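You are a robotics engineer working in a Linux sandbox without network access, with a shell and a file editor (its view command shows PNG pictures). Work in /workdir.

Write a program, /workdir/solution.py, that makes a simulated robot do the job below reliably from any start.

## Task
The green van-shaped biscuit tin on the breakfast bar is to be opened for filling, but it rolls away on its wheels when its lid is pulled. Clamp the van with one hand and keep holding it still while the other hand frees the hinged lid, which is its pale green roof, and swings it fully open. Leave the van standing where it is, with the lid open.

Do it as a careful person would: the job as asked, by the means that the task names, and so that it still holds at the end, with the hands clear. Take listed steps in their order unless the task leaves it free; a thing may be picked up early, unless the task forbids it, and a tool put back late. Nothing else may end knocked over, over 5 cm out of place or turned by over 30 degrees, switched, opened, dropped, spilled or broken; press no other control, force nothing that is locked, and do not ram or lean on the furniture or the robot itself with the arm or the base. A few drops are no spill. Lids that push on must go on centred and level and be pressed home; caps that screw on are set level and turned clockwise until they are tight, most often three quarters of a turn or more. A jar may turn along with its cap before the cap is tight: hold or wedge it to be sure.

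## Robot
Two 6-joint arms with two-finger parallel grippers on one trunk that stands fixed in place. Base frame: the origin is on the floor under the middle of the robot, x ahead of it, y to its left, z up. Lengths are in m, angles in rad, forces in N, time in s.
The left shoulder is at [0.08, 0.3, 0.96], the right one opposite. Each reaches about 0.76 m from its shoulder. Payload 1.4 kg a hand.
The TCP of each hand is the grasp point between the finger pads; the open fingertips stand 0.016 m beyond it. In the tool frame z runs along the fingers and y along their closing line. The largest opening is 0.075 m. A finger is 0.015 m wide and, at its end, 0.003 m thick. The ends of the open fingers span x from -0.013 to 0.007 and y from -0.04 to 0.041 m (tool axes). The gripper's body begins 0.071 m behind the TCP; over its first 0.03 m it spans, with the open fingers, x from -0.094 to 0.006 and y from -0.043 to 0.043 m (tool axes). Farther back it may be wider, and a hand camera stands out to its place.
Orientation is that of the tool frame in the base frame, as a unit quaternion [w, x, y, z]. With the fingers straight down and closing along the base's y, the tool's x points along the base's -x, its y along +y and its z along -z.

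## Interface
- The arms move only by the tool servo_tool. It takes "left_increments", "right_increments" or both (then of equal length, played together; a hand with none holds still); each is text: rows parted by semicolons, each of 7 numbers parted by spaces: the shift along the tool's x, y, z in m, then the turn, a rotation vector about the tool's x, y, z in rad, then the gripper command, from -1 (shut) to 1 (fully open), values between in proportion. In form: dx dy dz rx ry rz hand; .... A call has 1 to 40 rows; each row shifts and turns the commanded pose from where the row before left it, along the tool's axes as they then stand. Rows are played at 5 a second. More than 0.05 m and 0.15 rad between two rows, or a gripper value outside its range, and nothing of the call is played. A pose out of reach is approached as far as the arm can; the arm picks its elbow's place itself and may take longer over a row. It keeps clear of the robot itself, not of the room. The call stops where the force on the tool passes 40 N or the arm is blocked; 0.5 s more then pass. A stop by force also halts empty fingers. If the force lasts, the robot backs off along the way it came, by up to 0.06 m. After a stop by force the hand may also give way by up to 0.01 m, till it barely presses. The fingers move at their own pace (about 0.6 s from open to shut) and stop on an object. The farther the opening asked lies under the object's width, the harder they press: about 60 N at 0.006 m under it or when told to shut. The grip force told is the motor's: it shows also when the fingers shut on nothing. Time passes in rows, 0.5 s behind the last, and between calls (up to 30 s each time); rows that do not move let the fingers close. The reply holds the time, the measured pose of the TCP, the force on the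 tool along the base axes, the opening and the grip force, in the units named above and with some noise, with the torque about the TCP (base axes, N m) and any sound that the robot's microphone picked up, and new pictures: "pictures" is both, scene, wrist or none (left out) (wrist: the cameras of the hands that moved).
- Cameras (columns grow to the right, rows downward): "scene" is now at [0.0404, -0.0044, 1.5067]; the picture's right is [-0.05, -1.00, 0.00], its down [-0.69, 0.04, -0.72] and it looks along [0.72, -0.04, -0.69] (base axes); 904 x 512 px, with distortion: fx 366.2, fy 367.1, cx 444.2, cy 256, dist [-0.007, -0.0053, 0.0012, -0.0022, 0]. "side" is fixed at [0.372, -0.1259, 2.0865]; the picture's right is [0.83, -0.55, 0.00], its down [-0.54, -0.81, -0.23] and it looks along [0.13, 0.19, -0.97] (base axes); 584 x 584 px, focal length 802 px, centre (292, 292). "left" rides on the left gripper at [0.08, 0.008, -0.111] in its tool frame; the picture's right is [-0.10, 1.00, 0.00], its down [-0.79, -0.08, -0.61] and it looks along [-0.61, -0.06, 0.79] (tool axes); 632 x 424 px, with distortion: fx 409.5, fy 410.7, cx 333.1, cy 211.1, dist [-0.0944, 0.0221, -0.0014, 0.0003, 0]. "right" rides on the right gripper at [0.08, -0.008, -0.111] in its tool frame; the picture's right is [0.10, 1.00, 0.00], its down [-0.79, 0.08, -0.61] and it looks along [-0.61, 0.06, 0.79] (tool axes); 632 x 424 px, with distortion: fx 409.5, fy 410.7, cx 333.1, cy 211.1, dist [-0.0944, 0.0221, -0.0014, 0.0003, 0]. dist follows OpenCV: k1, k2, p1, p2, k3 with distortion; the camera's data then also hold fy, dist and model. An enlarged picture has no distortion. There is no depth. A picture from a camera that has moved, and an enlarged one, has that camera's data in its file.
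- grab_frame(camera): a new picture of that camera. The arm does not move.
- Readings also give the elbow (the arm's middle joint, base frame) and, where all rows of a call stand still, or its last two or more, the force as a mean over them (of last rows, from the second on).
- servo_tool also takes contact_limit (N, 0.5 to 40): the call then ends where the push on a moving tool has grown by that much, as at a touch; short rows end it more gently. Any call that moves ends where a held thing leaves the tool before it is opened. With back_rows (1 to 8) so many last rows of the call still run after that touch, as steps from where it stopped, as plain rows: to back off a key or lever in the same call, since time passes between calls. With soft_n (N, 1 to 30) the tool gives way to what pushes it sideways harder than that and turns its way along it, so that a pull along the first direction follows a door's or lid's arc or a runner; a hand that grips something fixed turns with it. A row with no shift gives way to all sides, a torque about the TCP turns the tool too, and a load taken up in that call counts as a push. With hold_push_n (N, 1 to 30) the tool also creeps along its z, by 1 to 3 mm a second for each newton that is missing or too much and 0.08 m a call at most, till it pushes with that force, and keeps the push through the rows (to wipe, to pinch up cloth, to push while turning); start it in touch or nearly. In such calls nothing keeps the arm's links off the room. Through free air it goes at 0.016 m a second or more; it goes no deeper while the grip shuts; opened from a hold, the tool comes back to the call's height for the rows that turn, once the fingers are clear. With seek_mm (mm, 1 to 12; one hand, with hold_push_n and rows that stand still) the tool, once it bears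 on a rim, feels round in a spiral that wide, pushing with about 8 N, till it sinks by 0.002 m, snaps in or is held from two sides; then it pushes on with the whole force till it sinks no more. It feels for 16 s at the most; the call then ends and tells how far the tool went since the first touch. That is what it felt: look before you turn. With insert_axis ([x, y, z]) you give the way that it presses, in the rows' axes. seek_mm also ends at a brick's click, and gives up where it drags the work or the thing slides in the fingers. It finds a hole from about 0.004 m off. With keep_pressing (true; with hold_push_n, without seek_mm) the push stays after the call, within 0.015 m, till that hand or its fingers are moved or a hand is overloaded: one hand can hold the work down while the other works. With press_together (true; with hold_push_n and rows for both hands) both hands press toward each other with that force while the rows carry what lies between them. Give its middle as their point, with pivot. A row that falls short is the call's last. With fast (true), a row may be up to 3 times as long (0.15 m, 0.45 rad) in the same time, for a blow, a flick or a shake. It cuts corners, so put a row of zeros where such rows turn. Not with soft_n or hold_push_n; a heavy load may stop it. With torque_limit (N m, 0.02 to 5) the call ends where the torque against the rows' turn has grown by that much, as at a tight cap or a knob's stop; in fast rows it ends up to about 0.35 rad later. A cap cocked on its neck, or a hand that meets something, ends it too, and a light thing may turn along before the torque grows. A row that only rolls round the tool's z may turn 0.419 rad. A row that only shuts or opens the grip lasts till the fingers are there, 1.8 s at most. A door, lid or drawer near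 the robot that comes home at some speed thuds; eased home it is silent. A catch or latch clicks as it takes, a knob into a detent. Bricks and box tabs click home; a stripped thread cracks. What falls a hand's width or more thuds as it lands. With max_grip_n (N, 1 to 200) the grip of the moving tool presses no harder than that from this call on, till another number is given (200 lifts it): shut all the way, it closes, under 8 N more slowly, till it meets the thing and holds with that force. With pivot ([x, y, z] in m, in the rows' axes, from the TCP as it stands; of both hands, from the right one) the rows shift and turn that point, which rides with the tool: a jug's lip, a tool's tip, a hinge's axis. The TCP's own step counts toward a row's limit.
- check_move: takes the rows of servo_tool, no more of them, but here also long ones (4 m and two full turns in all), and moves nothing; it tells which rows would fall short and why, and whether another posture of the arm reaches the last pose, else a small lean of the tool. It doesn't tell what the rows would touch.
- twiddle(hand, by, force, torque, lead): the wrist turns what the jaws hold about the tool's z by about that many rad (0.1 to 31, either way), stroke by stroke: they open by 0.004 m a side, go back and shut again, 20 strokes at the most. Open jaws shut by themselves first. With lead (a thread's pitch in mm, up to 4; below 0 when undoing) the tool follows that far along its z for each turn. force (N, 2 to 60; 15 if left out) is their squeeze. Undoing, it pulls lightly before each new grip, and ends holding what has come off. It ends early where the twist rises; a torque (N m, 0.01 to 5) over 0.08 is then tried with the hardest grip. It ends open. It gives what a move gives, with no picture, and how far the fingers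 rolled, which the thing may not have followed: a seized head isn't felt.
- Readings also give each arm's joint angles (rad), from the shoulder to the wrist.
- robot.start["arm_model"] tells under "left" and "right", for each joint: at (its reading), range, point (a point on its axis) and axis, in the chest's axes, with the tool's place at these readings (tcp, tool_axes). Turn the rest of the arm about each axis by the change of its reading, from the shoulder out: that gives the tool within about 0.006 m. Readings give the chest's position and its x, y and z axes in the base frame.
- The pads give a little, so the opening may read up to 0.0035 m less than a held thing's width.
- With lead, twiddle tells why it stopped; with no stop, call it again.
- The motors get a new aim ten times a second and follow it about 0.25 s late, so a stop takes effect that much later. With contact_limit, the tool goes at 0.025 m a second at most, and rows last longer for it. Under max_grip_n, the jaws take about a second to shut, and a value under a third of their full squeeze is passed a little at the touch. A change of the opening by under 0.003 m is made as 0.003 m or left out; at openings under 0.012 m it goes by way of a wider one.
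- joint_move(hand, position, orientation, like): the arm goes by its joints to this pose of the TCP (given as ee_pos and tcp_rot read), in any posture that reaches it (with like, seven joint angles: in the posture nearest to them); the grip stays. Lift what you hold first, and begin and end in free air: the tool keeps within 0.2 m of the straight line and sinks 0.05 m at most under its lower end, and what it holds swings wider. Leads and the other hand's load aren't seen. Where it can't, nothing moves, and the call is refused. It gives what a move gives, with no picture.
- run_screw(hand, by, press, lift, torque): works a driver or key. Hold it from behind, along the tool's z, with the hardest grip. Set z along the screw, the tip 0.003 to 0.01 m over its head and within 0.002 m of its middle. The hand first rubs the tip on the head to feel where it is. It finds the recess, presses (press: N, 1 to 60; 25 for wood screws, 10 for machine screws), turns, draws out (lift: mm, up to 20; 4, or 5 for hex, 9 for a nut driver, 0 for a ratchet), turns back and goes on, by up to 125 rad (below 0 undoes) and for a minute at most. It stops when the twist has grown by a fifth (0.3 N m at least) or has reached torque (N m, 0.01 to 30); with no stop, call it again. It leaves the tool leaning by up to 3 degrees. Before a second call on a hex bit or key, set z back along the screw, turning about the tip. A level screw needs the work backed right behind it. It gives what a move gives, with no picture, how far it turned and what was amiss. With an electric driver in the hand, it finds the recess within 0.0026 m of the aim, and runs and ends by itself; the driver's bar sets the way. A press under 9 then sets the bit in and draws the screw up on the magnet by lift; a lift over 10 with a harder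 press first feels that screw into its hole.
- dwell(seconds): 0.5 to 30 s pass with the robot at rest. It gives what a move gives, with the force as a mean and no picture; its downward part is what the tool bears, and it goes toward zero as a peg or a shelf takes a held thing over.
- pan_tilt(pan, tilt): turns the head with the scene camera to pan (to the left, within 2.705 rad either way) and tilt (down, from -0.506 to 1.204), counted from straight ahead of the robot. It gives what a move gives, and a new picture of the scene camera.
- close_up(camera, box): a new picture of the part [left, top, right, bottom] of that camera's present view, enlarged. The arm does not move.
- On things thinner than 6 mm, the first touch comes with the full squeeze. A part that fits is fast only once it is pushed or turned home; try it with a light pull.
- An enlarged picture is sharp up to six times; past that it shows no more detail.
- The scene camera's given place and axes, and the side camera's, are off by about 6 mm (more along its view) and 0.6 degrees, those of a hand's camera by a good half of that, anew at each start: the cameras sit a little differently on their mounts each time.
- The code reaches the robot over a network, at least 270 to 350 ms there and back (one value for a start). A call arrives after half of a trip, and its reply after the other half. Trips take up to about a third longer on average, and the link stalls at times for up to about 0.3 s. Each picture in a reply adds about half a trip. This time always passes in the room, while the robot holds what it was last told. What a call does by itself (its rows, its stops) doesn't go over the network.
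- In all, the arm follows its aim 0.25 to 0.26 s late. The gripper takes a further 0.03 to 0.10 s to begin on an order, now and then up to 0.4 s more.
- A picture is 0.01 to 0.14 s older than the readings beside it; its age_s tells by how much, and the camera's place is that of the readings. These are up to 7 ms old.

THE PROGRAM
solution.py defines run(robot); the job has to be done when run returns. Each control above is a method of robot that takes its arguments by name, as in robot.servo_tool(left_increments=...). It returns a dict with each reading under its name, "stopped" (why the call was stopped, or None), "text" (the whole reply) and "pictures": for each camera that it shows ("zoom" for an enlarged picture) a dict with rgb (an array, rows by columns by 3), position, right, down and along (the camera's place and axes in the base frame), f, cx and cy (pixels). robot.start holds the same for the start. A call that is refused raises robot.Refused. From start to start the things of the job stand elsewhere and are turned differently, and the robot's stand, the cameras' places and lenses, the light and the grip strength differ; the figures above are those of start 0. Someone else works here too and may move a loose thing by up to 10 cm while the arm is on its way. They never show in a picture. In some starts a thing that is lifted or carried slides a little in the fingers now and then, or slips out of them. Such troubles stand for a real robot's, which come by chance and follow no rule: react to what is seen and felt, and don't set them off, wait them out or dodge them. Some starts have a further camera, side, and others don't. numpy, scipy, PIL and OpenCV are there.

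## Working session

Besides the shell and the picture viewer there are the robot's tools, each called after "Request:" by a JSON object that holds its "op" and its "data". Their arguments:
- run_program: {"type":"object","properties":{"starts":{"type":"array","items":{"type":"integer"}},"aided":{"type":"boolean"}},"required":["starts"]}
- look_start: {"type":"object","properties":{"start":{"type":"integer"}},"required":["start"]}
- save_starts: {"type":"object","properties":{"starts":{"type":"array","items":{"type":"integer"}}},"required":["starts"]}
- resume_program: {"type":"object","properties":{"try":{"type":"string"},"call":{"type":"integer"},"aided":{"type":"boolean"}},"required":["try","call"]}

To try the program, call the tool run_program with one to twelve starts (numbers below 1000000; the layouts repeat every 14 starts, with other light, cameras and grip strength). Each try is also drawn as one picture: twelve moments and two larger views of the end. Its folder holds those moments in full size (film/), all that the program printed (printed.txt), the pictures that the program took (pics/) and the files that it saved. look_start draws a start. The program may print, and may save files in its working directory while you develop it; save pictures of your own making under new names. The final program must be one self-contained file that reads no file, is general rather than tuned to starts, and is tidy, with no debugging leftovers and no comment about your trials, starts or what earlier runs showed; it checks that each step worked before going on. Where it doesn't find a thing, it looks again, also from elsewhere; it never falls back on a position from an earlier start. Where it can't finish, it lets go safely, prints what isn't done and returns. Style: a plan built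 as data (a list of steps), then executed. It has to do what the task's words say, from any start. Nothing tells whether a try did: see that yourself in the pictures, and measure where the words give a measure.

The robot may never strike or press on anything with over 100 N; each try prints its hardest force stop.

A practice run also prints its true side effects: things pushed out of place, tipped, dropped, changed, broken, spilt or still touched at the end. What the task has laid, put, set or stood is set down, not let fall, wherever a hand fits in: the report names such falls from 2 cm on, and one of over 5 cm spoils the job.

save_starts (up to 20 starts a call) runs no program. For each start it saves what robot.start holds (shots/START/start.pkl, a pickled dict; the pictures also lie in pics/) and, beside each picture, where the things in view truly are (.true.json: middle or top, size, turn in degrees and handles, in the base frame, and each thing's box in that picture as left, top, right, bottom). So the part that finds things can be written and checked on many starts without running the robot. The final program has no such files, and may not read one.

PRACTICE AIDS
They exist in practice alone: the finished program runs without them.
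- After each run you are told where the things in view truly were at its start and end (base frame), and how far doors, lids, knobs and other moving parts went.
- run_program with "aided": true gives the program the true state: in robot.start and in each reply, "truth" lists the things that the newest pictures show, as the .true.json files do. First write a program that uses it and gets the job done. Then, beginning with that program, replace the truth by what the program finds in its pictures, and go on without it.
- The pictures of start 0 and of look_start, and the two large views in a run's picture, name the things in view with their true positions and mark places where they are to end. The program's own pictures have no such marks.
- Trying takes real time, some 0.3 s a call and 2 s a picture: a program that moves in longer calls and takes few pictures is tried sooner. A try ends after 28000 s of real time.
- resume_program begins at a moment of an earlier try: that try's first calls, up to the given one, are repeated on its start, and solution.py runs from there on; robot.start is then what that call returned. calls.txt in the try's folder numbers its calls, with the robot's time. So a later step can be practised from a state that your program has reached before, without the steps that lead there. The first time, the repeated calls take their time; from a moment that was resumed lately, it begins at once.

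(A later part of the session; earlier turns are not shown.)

View /workdir/runs/020_start68/film.png

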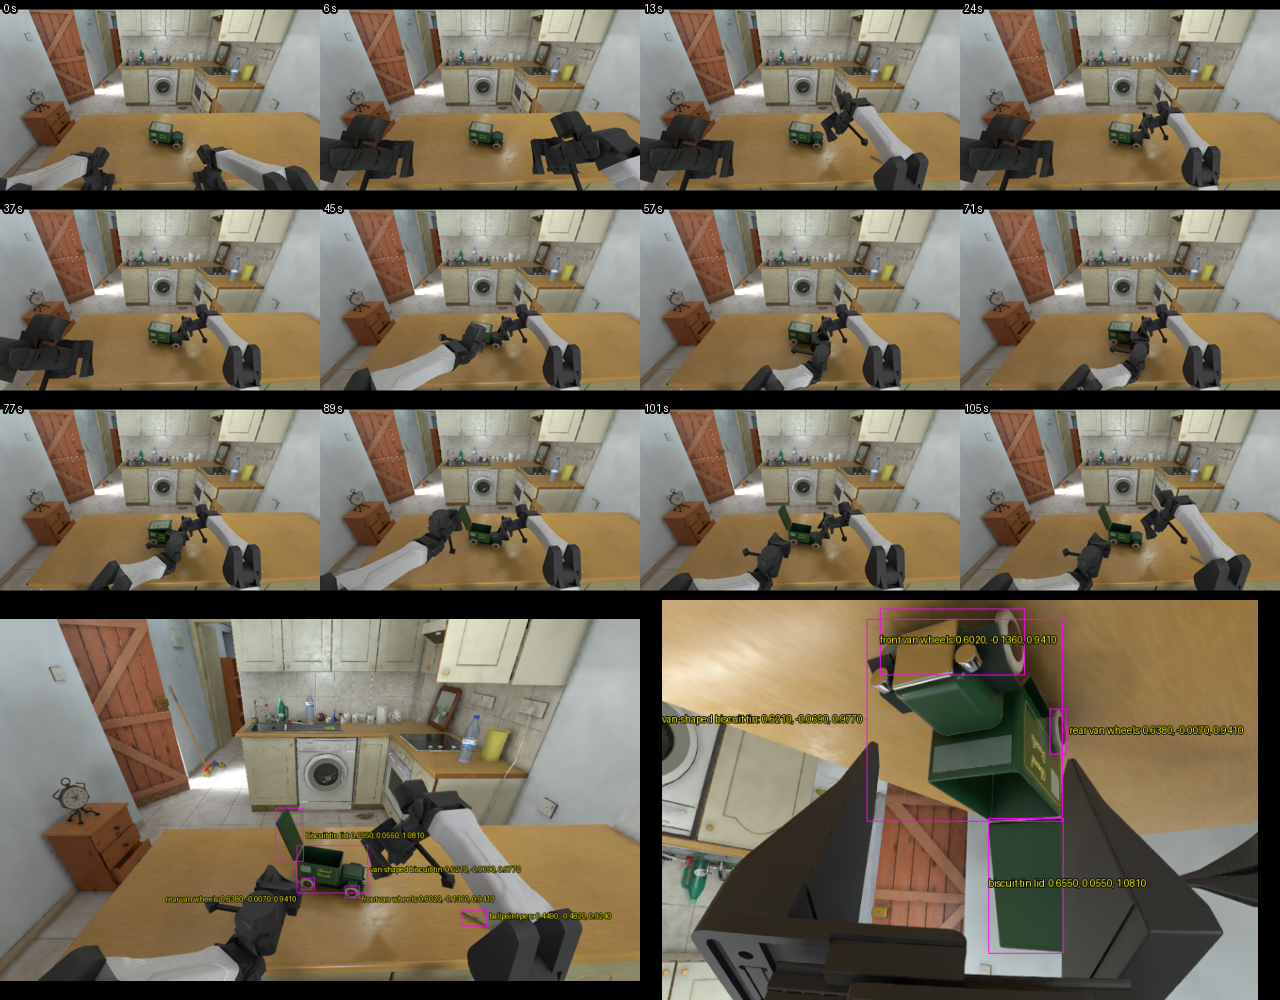

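Request:
{"op": "run_program", "data": {"starts": [70,71,1003,2718,31415,42424,77777,123456,250001,500009,765432,999983]}}

```text
start 70: the program ran to its end; ended at 98 s after 53 calls; force stops 0; side effects: none; picture: runs/021_start70/film.png
truly, at the start (base frame, m): van-shaped biscuit tin middle [0.571, 0.016, 0.977], turned 75.0 degrees; biscuit tin lid middle [0.579, 0.049, 1.021], turned to -0.0 degrees (shut 0.0, open 110.0); ballpoint pen middle [0.399, -0.482, 0.924], turned -130.0 degrees; rear van wheels middle [0.587, 0.078, 0.941], turned to 0.0 degrees (shut 0.0, open 360.0); front van wheels middle [0.552, -0.052, 0.941], turned to 0.0 degrees (shut 0.0, open 360.0)
truly, at the end (base frame, m): van-shaped biscuit tin middle [0.572, 0.017, 0.977], turned 75.0 degrees; biscuit tin lid middle [0.605, 0.141, 1.081], turned to 110.0 degrees (shut 0.0, open 110.0); front van wheels middle [0.554, -0.051, 0.941], turned to 3.4 degrees (shut 0.0, open 360.0); rear van wheels middle [0.589, 0.079, 0.941], turned to 3.5 degrees (shut 0.0, open 360.0); ballpoint pen middle [0.399, -0.482, 0.924], turned -130.0 degrees
truly, parts that move: biscuit tin lid turns from 0 (shut) to 110 (open) degrees: -0 at the start, -0 to 110 on the way, 110 at the end; rear van wheels turns from 0 (shut) to 360 (open) degrees: 0 at the start, 0 to 3.5 on the way, 3.5 at the end; front van wheels turns from 0 (shut) to 360 (open) degrees: 0 at the start, 0 to 3.4 on the way, 3.4 at the end
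The lid is open and the hands are clear.

start 71: the program ran to its end; ended at 97 s after 54 calls; force stops 0; side effects: none; picture: runs/021_start71/film.png
truly, at the start (base frame, m): van-shaped biscuit tin middle [0.549, -0.048, 0.977], turned 75.0 degrees; biscuit tin lid middle [0.557, -0.015, 1.021], turned to -0.0 degrees (shut 0.0, open 110.0); front van wheels middle [0.53, -0.116, 0.941], turned to -0.0 degrees (shut 0.0, open 360.0); ballpoint pen middle [0.499, -0.582, 0.924], turned -130.0 degrees; rear van wheels middle [0.565, 0.014, 0.941], turned to -0.0 degrees (shut 0.0, open 360.0); left bar cupboard left door middle [0.445, 0.267, 0.491], turned to 0.0 degrees (shut 0.0, open 90.0)
truly, at the end (base frame, m): van-shaped biscuit tin middle [0.548, -0.047, 0.977], turned 75.0 degrees; biscuit tin lid middle [0.582, 0.076, 1.081], turned to 110.0 degrees (shut 0.0, open 110.0); front van wheels middle [0.53, -0.115, 0.941], turned to 1.4 degrees (shut 0.0, open 360.0); rear van wheels middle [0.565, 0.014, 0.941], turned to 1.6 degrees (shut 0.0, open 360.0); ballpoint pen middle [0.499, -0.582, 0.924], turned -130.0 degrees
truly, parts that move: biscuit tin lid turns from 0 (shut) to 110 (open) degrees: -0 at the start, -0 to 110 on the way, 110 at the end; front van wheels turns from 0 (shut) to 360 (open) degrees: -0 at the start, -0 to 1.4 on the way, 1.4 at the end; rear van wheels turns from 0 (shut) to 360 (open) degrees: -0 at the start, -0 to 1.6 on the way, 1.6 at the end; left bar cupboard left door turns from 0 (shut) to 90 (open) degrees: 0 at the start, 0 to 0 on the way, 0 at the end
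The lid is open and the hands are clear.

start 1003: the program ran to its end; ended at 94 s after 54 calls; force stops 0; side effects: none; picture: runs/021_start1003/film.png
truly, at the start (base frame, m): van-shaped biscuit tin middle [0.571, -0.049, 0.977], turned 75.0 degrees; biscuit tin lid middle [0.579, -0.016, 1.021], turned to -0.0 degrees (shut 0.0, open 110.0); ballpoint pen middle [0.399, -0.782, 0.924], turned -130.0 degrees; rear van wheels middle [0.587, 0.013, 0.941], turned to 0.0 degrees (shut 0.0, open 360.0)
truly, at the end (base frame, m): van-shaped biscuit tin middle [0.571, -0.048, 0.977], turned 75.0 degrees; biscuit tin lid middle [0.603, 0.075, 1.081], turned to 110.0 degrees (shut 0.0, open 110.0); front van wheels middle [0.553, -0.116, 0.941], turned to 2.8 degrees (shut 0.0, open 360.0); rear van wheels middle [0.587, 0.013, 0.941], turned to 1.9 degrees (shut 0.0, open 360.0)
truly, parts that move: biscuit tin lid turns from 0 (shut) to 110 (open) degrees: -0 at the start, -0 to 110 on the way, 110 at the end; rear van wheels turns from 0 (shut) to 360 (open) degrees: 0 at the start, 0 to 2 on the way, 1.9 at the end; front van wheels turns from 0 (shut) to 360 (open) degrees: 0 at the start, 0 to 2.9 on the way, 2.8 at the end
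The lid is open and the hands are clear.

start 2718: the program ran to its end; ended at 96 s after 54 calls; force stops 0; side effects: none; picture: runs/021_start2718/film.png
truly, at the start (base frame, m): van-shaped biscuit tin middle [0.571, -0.044, 0.977], turned 75.0 degrees; biscuit tin lid middle [0.579, -0.011, 1.021], turned to -0.0 degrees (shut 0.0, open 110.0); ballpoint pen middle [0.399, -0.482, 0.924], turned -130.0 degrees; rear van wheels middle [0.587, 0.018, 0.941], turned to -0.0 degrees (shut 0.0, open 360.0)
truly, at the end (base frame, m): van-shaped biscuit tin middle [0.571, -0.044, 0.977], turned 74.0 degrees; biscuit tin lid middle [0.606, 0.079, 1.081], turned to 110.0 degrees (shut 0.0, open 110.0); front van wheels middle [0.552, -0.111, 0.941], turned to 1.3 degrees (shut 0.0, open 360.0); rear van wheels middle [0.589, 0.018, 0.941], turned to 1.5 degrees (shut 0.0, open 360.0); ballpoint pen middle [0.399, -0.482, 0.924], turned -130.0 degrees
truly, parts that move: biscuit tin lid turns from 0 (shut) to 110 (open) degrees: -0 at the start, -0 to 110 on the way, 110 at the end; rear van wheels turns from 0 (shut) to 360 (open) degrees: -0 at the start, -0 to 1.5 on the way, 1.5 at the end; front van wheels turns from 0 (shut) to 360 (open) degrees: -0 at the start, -0 to 2.2 on the way, 1.3 at the end
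The lid is open and the hands are clear.

start 31415: the program ran to its end; ended at 89 s after 50 calls; force stops 0; side effects: none; picture: runs/021_start31415/film.png
truly, at the start (base frame, m): van-shaped biscuit tin middle [0.578, 0.002, 0.977], turned 75.0 degrees; biscuit tin lid middle [0.586, 0.035, 1.021], turned to -0.0 degrees (shut 0.0, open 110.0); front van wheels middle [0.559, -0.066, 0.941], turned to 0.0 degrees (shut 0.0, open 360.0); rear van wheels middle [0.594, 0.064, 0.941], turned to 0.0 degrees (shut 0.0, open 360.0); left bar cupboard left door middle [0.395, 0.317, 0.491], turned to 0.0 degrees (shut 0.0, open 90.0); left bar cupboard right door middle [0.395, -0.069, 0.491], turned to 0.0 degrees (shut 0.0, open 90.0)
truly, at the end (base frame, m): van-shaped biscuit tin middle [0.578, 0.002, 0.977], turned 75.0 degrees; biscuit tin lid middle [0.612, 0.125, 1.081], turned to 110.0 degrees (shut 0.0, open 110.0); front van wheels middle [0.56, -0.066, 0.941], turned to 0.9 degrees (shut 0.0, open 360.0); rear van wheels middle [0.595, 0.064, 0.941], turned to 1.1 degrees (shut 0.0, open 360.0)
truly, parts that move: biscuit tin lid turns from 0 (shut) to 110 (open) degrees: -0 at the start, -0 to 110 on the way, 110 at the end; front van wheels turns from 0 (shut) to 360 (open) degrees: 0 at the start, 0 to 0.9 on the way, 0.9 at the end; rear van wheels turns from 0 (shut) to 360 (open) degrees: 0 at the start, 0 to 1.1 on the way, 1.1 at the end; left bar cupboard left door turns from 0 (shut) to 90 (open) degrees: 0 at the start, 0 to 0 on the way, 0 at the end; left bar cupboard right door turns from 0 (shut) to 90 (open) degrees: 0 at the start, 0 to 0 on the way, 0 at the end
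The lid is open and the hands are clear.

start 42424: the program ran to its end; ended at 104 s after 61 calls; force stops 0; side effects: none; picture: runs/021_start42424/film.png
truly, at the start (base frame, m): van-shaped biscuit tin middle [0.621, 0.017, 0.977], turned 75.0 degrees; biscuit tin lid middle [0.629, 0.05, 1.021], turned to -0.0 degrees (shut 0.0, open 110.0); front van wheels middle [0.602, -0.051, 0.941], turned to 0.0 degrees (shut 0.0, open 360.0); ballpoint pen middle [0.449, -0.582, 0.924], turned -130.0 degrees; rear van wheels middle [0.637, 0.079, 0.941], turned to 0.0 degrees (shut 0.0, open 360.0); left bar cupboard left door middle [0.395, 0.267, 0.491], turned to 0.0 degrees (shut 0.0, open 90.0); left bar cupboard right door middle [0.395, -0.119, 0.491], turned to 0.0 degrees (shut 0.0, open 90.0)
truly, at the end (base frame, m): van-shaped biscuit tin middle [0.621, 0.019, 0.977], turned 75.0 degrees; biscuit tin lid middle [0.654, 0.142, 1.081], turned to 110.0 degrees (shut 0.0, open 110.0); front van wheels middle [0.603, -0.049, 0.941], turned to 5.3 degrees (shut 0.0, open 360.0); rear van wheels middle [0.637, 0.081, 0.941], turned to 5.4 degrees (shut 0.0, open 360.0)
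truly, parts that move: biscuit tin lid turns from 0 (shut) to 110 (open) degrees: -0 at the start, -0 to 110 on the way, 110 at the end; front van wheels turns from 0 (shut) to 360 (open) degrees: 0 at the start, 0 to 5.6 on the way, 5.3 at the end; rear van wheels turns from 0 (shut) to 360 (open) degrees: 0 at the start, 0 to 5.7 on the way, 5.4 at the end; left bar cupboard left door turns from 0 (shut) to 90 (open) degrees: 0 at the start, 0 to 0 on the way, 0 at the end; left bar cupboard right door turns from 0 (shut) to 90 (open) degrees: 0 at the start, 0 to 0 on the way, 0 at the end
The lid is open and the hands are clear.

start 77777: the program ran to its end; ended at 98 s after 54 calls; force stops 0; side effects: none; picture: runs/021_start77777/film.png
truly, at the start (base frame, m): van-shaped biscuit tin middle [0.631, 0.002, 0.977], turned 75.0 degrees; biscuit tin lid middle [0.639, 0.035, 1.021], turned to -0.0 degrees (shut 0.0, open 110.0); ballpoint pen middle [0.399, -0.532, 0.924], turned -130.0 degrees; rear van wheels middle [0.647, 0.064, 0.941], turned to 0.0 degrees (shut 0.0, open 360.0)
truly, at the end (base frame, m): van-shaped biscuit tin middle [0.632, 0.005, 0.977], turned 75.0 degrees; biscuit tin lid middle [0.665, 0.128, 1.081], turned to 110.0 degrees (shut 0.0, open 110.0); front van wheels middle [0.614, -0.063, 0.941], turned to 8.5 degrees (shut 0.0, open 360.0); rear van wheels middle [0.649, 0.067, 0.941], turned to 9.9 degrees (shut 0.0, open 360.0)
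truly, parts that move: biscuit tin lid turns from 0 (shut) to 110 (open) degrees: -0 at the start, -0 to 110 on the way, 110 at the end; rear van wheels turns from 0 (shut) to 360 (open) degrees: 0 at the start, 0 to 9.9 on the way, 9.9 at the end; front van wheels turns from 0 (shut) to 360 (open) degrees: 0 at the start, 0 to 8.5 on the way, 8.5 at the end
The lid is open and the hands are clear.

start 123456: the program ran to its end; ended at 100 s after 59 calls; force stops 0; side effects: none; picture: runs/021_start123456/film.png
truly, at the start (base frame, m): van-shaped biscuit tin middle [0.621, 0.017, 0.977], turned 75.0 degrees; biscuit tin lid middle [0.629, 0.05, 1.021], turned to -0.0 degrees (shut 0.0, open 110.0); front van wheels middle [0.602, -0.051, 0.941], turned to 0.0 degrees (shut 0.0, open 360.0); rear van wheels middle [0.637, 0.079, 0.941], turned to 0.0 degrees (shut 0.0, open 360.0); left bar cupboard left door middle [0.395, 0.267, 0.491], turned to 0.0 degrees (shut 0.0, open 90.0); left bar cupboard right door middle [0.395, -0.119, 0.491], turned to 0.0 degrees (shut 0.0, open 90.0)
truly, at the end (base frame, m): van-shaped biscuit tin middle [0.62, 0.02, 0.977], turned 75.0 degrees; biscuit tin lid middle [0.654, 0.143, 1.081], turned to 110.0 degrees (shut 0.0, open 110.0); front van wheels middle [0.602, -0.048, 0.941], turned to 8.3 degrees (shut 0.0, open 360.0); rear van wheels middle [0.637, 0.082, 0.941], turned to 8.8 degrees (shut 0.0, open 360.0)
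truly, parts that move: biscuit tin lid turns from 0 (shut) to 110 (open) degrees: -0 at the start, -0 to 110 on the way, 110 at the end; front van wheels turns from 0 (shut) to 360 (open) degrees: 0 at the start, 0 to 8.3 on the way, 8.3 at the end; rear van wheels turns from 0 (shut) to 360 (open) degrees: 0 at the start, 0 to 9.3 on the way, 8.8 at the end; left bar cupboard left door turns from 0 (shut) to 90 (open) degrees: 0 at the start, 0 to 0 on the way, 0 at the end; left bar cupboard right door turns from 0 (shut) to 90 (open) degrees: 0 at the start, 0 to 0 on the way, 0 at the end
The lid is open and the hands are clear.

start 250001: the program ran to its end; ended at 93 s after 52 calls; force stops 0; side effects: none; picture: runs/021_start250001/film.png
truly, at the start (base frame, m): van-shaped biscuit tin middle [0.504, 0.002, 0.977], turned 75.0 degrees; biscuit tin lid middle [0.512, 0.035, 1.021], turned to -0.0 degrees (shut 0.0, open 110.0); front van wheels middle [0.485, -0.066, 0.941], turned to -0.0 degrees (shut 0.0, open 360.0); rear van wheels middle [0.52, 0.064, 0.941], turned to -0.0 degrees (shut 0.0, open 360.0); left bar cupboard left door middle [0.395, 0.317, 0.491], turned to 0.0 degrees (shut 0.0, open 90.0); left bar cupboard right door middle [0.395, -0.069, 0.491], turned to 0.0 degrees (shut 0.0, open 90.0)
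truly, at the end (base frame, m): van-shaped biscuit tin middle [0.504, 0.002, 0.977], turned 75.0 degrees; biscuit tin lid middle [0.537, 0.126, 1.081], turned to 110.0 degrees (shut 0.0, open 110.0); front van wheels middle [0.486, -0.066, 0.941], turned to 0.3 degrees (shut 0.0, open 360.0); rear van wheels middle [0.52, 0.064, 0.941], turned to 1.1 degrees (shut 0.0, open 360.0); ballpoint pen middle [0.449, -0.532, 0.924], turned -130.0 degrees
truly, parts that move: biscuit tin lid turns from 0 (shut) to 110 (open) degrees: -0 at the start, -0 to 110 on the way, 110 at the end; front van wheels turns from 0 (shut) to 360 (open) degrees: -0 at the start, -0 to 0.4 on the way, 0.3 at the end; rear van wheels turns from 0 (shut) to 360 (open) degrees: -0 at the start, -0 to 1.1 on the way, 1.1 at the end; left bar cupboard left door turns from 0 (shut) to 90 (open) degrees: 0 at the start, 0 to 0 on the way, 0 at the end; left bar cupboard right door turns from 0 (shut) to 90 (open) degrees: 0 at the start, 0 to 0 on the way, 0 at the end
The lid is open and the hands are clear.

start 500009: the program ran to its end; ended at 104 s after 61 calls; force stops 0; side effects: none; picture: runs/021_start500009/film.png
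truly, at the start (base frame, m): van-shaped biscuit tin middle [0.578, 0.002, 0.977], turned 75.0 degrees; biscuit tin lid middle [0.586, 0.035, 1.021], turned to -0.0 degrees (shut 0.0, open 110.0); front van wheels middle [0.559, -0.066, 0.941], turned to 0.0 degrees (shut 0.0, open 360.0); rear van wheels middle [0.594, 0.064, 0.941], turned to 0.0 degrees (shut 0.0, open 360.0); left bar cupboard left door middle [0.395, 0.317, 0.491], turned to 0.0 degrees (shut 0.0, open 90.0); left bar cupboard right door middle [0.395, -0.069, 0.491], turned to 0.0 degrees (shut 0.0, open 90.0)
truly, at the end (base frame, m): van-shaped biscuit tin middle [0.578, 0.002, 0.977], turned 75.0 degrees; biscuit tin lid middle [0.611, 0.125, 1.081], turned to 110.0 degrees (shut 0.0, open 110.0); front van wheels middle [0.56, -0.066, 0.941], turned to 0.1 degrees (shut 0.0, open 360.0); rear van wheels middle [0.595, 0.064, 0.941], turned to 0.3 degrees (shut 0.0, open 360.0)
truly, parts that move: biscuit tin lid turns from 0 (shut) to 110 (open) degrees: -0 at the start, -0 to 110 on the way, 110 at the end; front van wheels turns from 0 (shut) to 360 (open) degrees: 0 at the start, -0.8 to 0.4 on the way, 0.1 at the end; rear van wheels turns from 0 (shut) to 360 (open) degrees: 0 at the start, -0.5 to 0.6 on the way, 0.3 at the end; left bar cupboard left door turns from 0 (shut) to 90 (open) degrees: 0 at the start, 0 to 0 on the way, 0 at the end; left bar cupboard right door turns from 0 (shut) to 90 (open) degrees: 0 at the start, 0 to 0 on the way, 0 at the end
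The lid is open and the hands are clear.

start 765432: the program ran to its end; ended at 90 s after 51 calls; force stops 0; side effects: none; picture: runs/021_start765432/film.png
truly, at the start (base frame, m): van-shaped biscuit tin middle [0.553, 0.002, 0.977], turned 75.0 degrees; biscuit tin lid middle [0.561, 0.035, 1.021], turned to -0.0 degrees (shut 0.0, open 110.0); front van wheels middle [0.534, -0.066, 0.941], turned to 0.0 degrees (shut 0.0, open 360.0); rear van wheels middle [0.569, 0.064, 0.941], turned to 0.0 degrees (shut 0.0, open 360.0); left bar cupboard left door middle [0.395, 0.317, 0.491], turned to 0.0 degrees (shut 0.0, open 90.0); left bar cupboard right door middle [0.395, -0.069, 0.491], turned to 0.0 degrees (shut 0.0, open 90.0)
truly, at the end (base frame, m): van-shaped biscuit tin middle [0.553, 0.003, 0.977], turned 75.0 degrees; biscuit tin lid middle [0.586, 0.126, 1.081], turned to 110.0 degrees (shut 0.0, open 110.0); front van wheels middle [0.535, -0.065, 0.941], turned to 1.3 degrees (shut 0.0, open 360.0); rear van wheels middle [0.57, 0.064, 0.941], turned to 1.7 degrees (shut 0.0, open 360.0); ballpoint pen middle [0.449, -0.532, 0.924], turned -130.0 degrees
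truly, parts that move: biscuit tin lid turns from 0 (shut) to 110 (open) degrees: -0 at the start, -0 to 110 on the way, 110 at the end; front van wheels turns from 0 (shut) to 360 (open) degrees: 0 at the start, 0 to 1.3 on the way, 1.3 at the end; rear van wheels turns from 0 (shut) to 360 (open) degrees: 0 at the start, 0 to 1.7 on the way, 1.7 at the end; left bar cupboard left door turns from 0 (shut) to 90 (open) degrees: 0 at the start, 0 to 0 on the way, 0 at the end; left bar cupboard right door turns from 0 (shut) to 90 (open) degrees: 0 at the start, 0 to 0 on the way, 0 at the end
The lid is open and the hands are clear.

start 999983: the program ran to its end; ended at 97 s after 54 calls; force stops 0; side effects: none; picture: runs/021_start999983/film.png
truly, at the start (base frame, m): van-shaped biscuit tin middle [0.482, -0.048, 0.977], turned 75.0 degrees; biscuit tin lid middle [0.49, -0.015, 1.021], turned to -0.0 degrees (shut 0.0, open 110.0); front van wheels middle [0.463, -0.116, 0.941], turned to -0.0 degrees (shut 0.0, open 360.0); rear van wheels middle [0.498, 0.014, 0.941], turned to -0.0 degrees (shut 0.0, open 360.0); left bar cupboard left door middle [0.445, 0.267, 0.491], turned to 0.0 degrees (shut 0.0, open 90.0)
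truly, at the end (base frame, m): van-shaped biscuit tin middle [0.482, -0.047, 0.977], turned 75.0 degrees; biscuit tin lid middle [0.515, 0.077, 1.081], turned to 110.0 degrees (shut 0.0, open 110.0); front van wheels middle [0.464, -0.115, 0.941], turned to 3.0 degrees (shut 0.0, open 360.0); rear van wheels middle [0.499, 0.015, 0.941], turned to 2.5 degrees (shut 0.0, open 360.0); ballpoint pen middle [0.499, -0.582, 0.924], turned -130.0 degrees
truly, parts that move: biscuit tin lid turns from 0 (shut) to 110 (open) degrees: -0 at the start, -0 to 110 on the way, 110 at the end; front van wheels turns from 0 (shut) to 360 (open) degrees: -0 at the start, -0 to 3 on the way, 3 at the end; rear van wheels turns from 0 (shut) to 360 (open) degrees: -0 at the start, -0 to 2.5 on the way, 2.5 at the end; left bar cupboard left door turns from 0 (shut) to 90 (open) degrees: 0 at the start, 0 to 0 on the way, 0 at the end
The lid is open and the hands are clear.
```

```bash
cd /workdir && md5sum solution.py && grep -n -E "^import|^from" solution.py && grep -c -i -E "truth|imwrite|dbg|debug|pickle" solution.py; cat runs/02[01]_start*/printed.txt | sort | uniq -c
```

```text
6cd30383610be8de8500df58ec01fc6a  solution.py
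8:from collections import namedtuple
9:from functools import partial
10:from itertools import product
12:import cv2
13:import numpy as np
14:from scipy.spatial.transform import Rotation
0
     24 The lid is open and the hands are clear.
```

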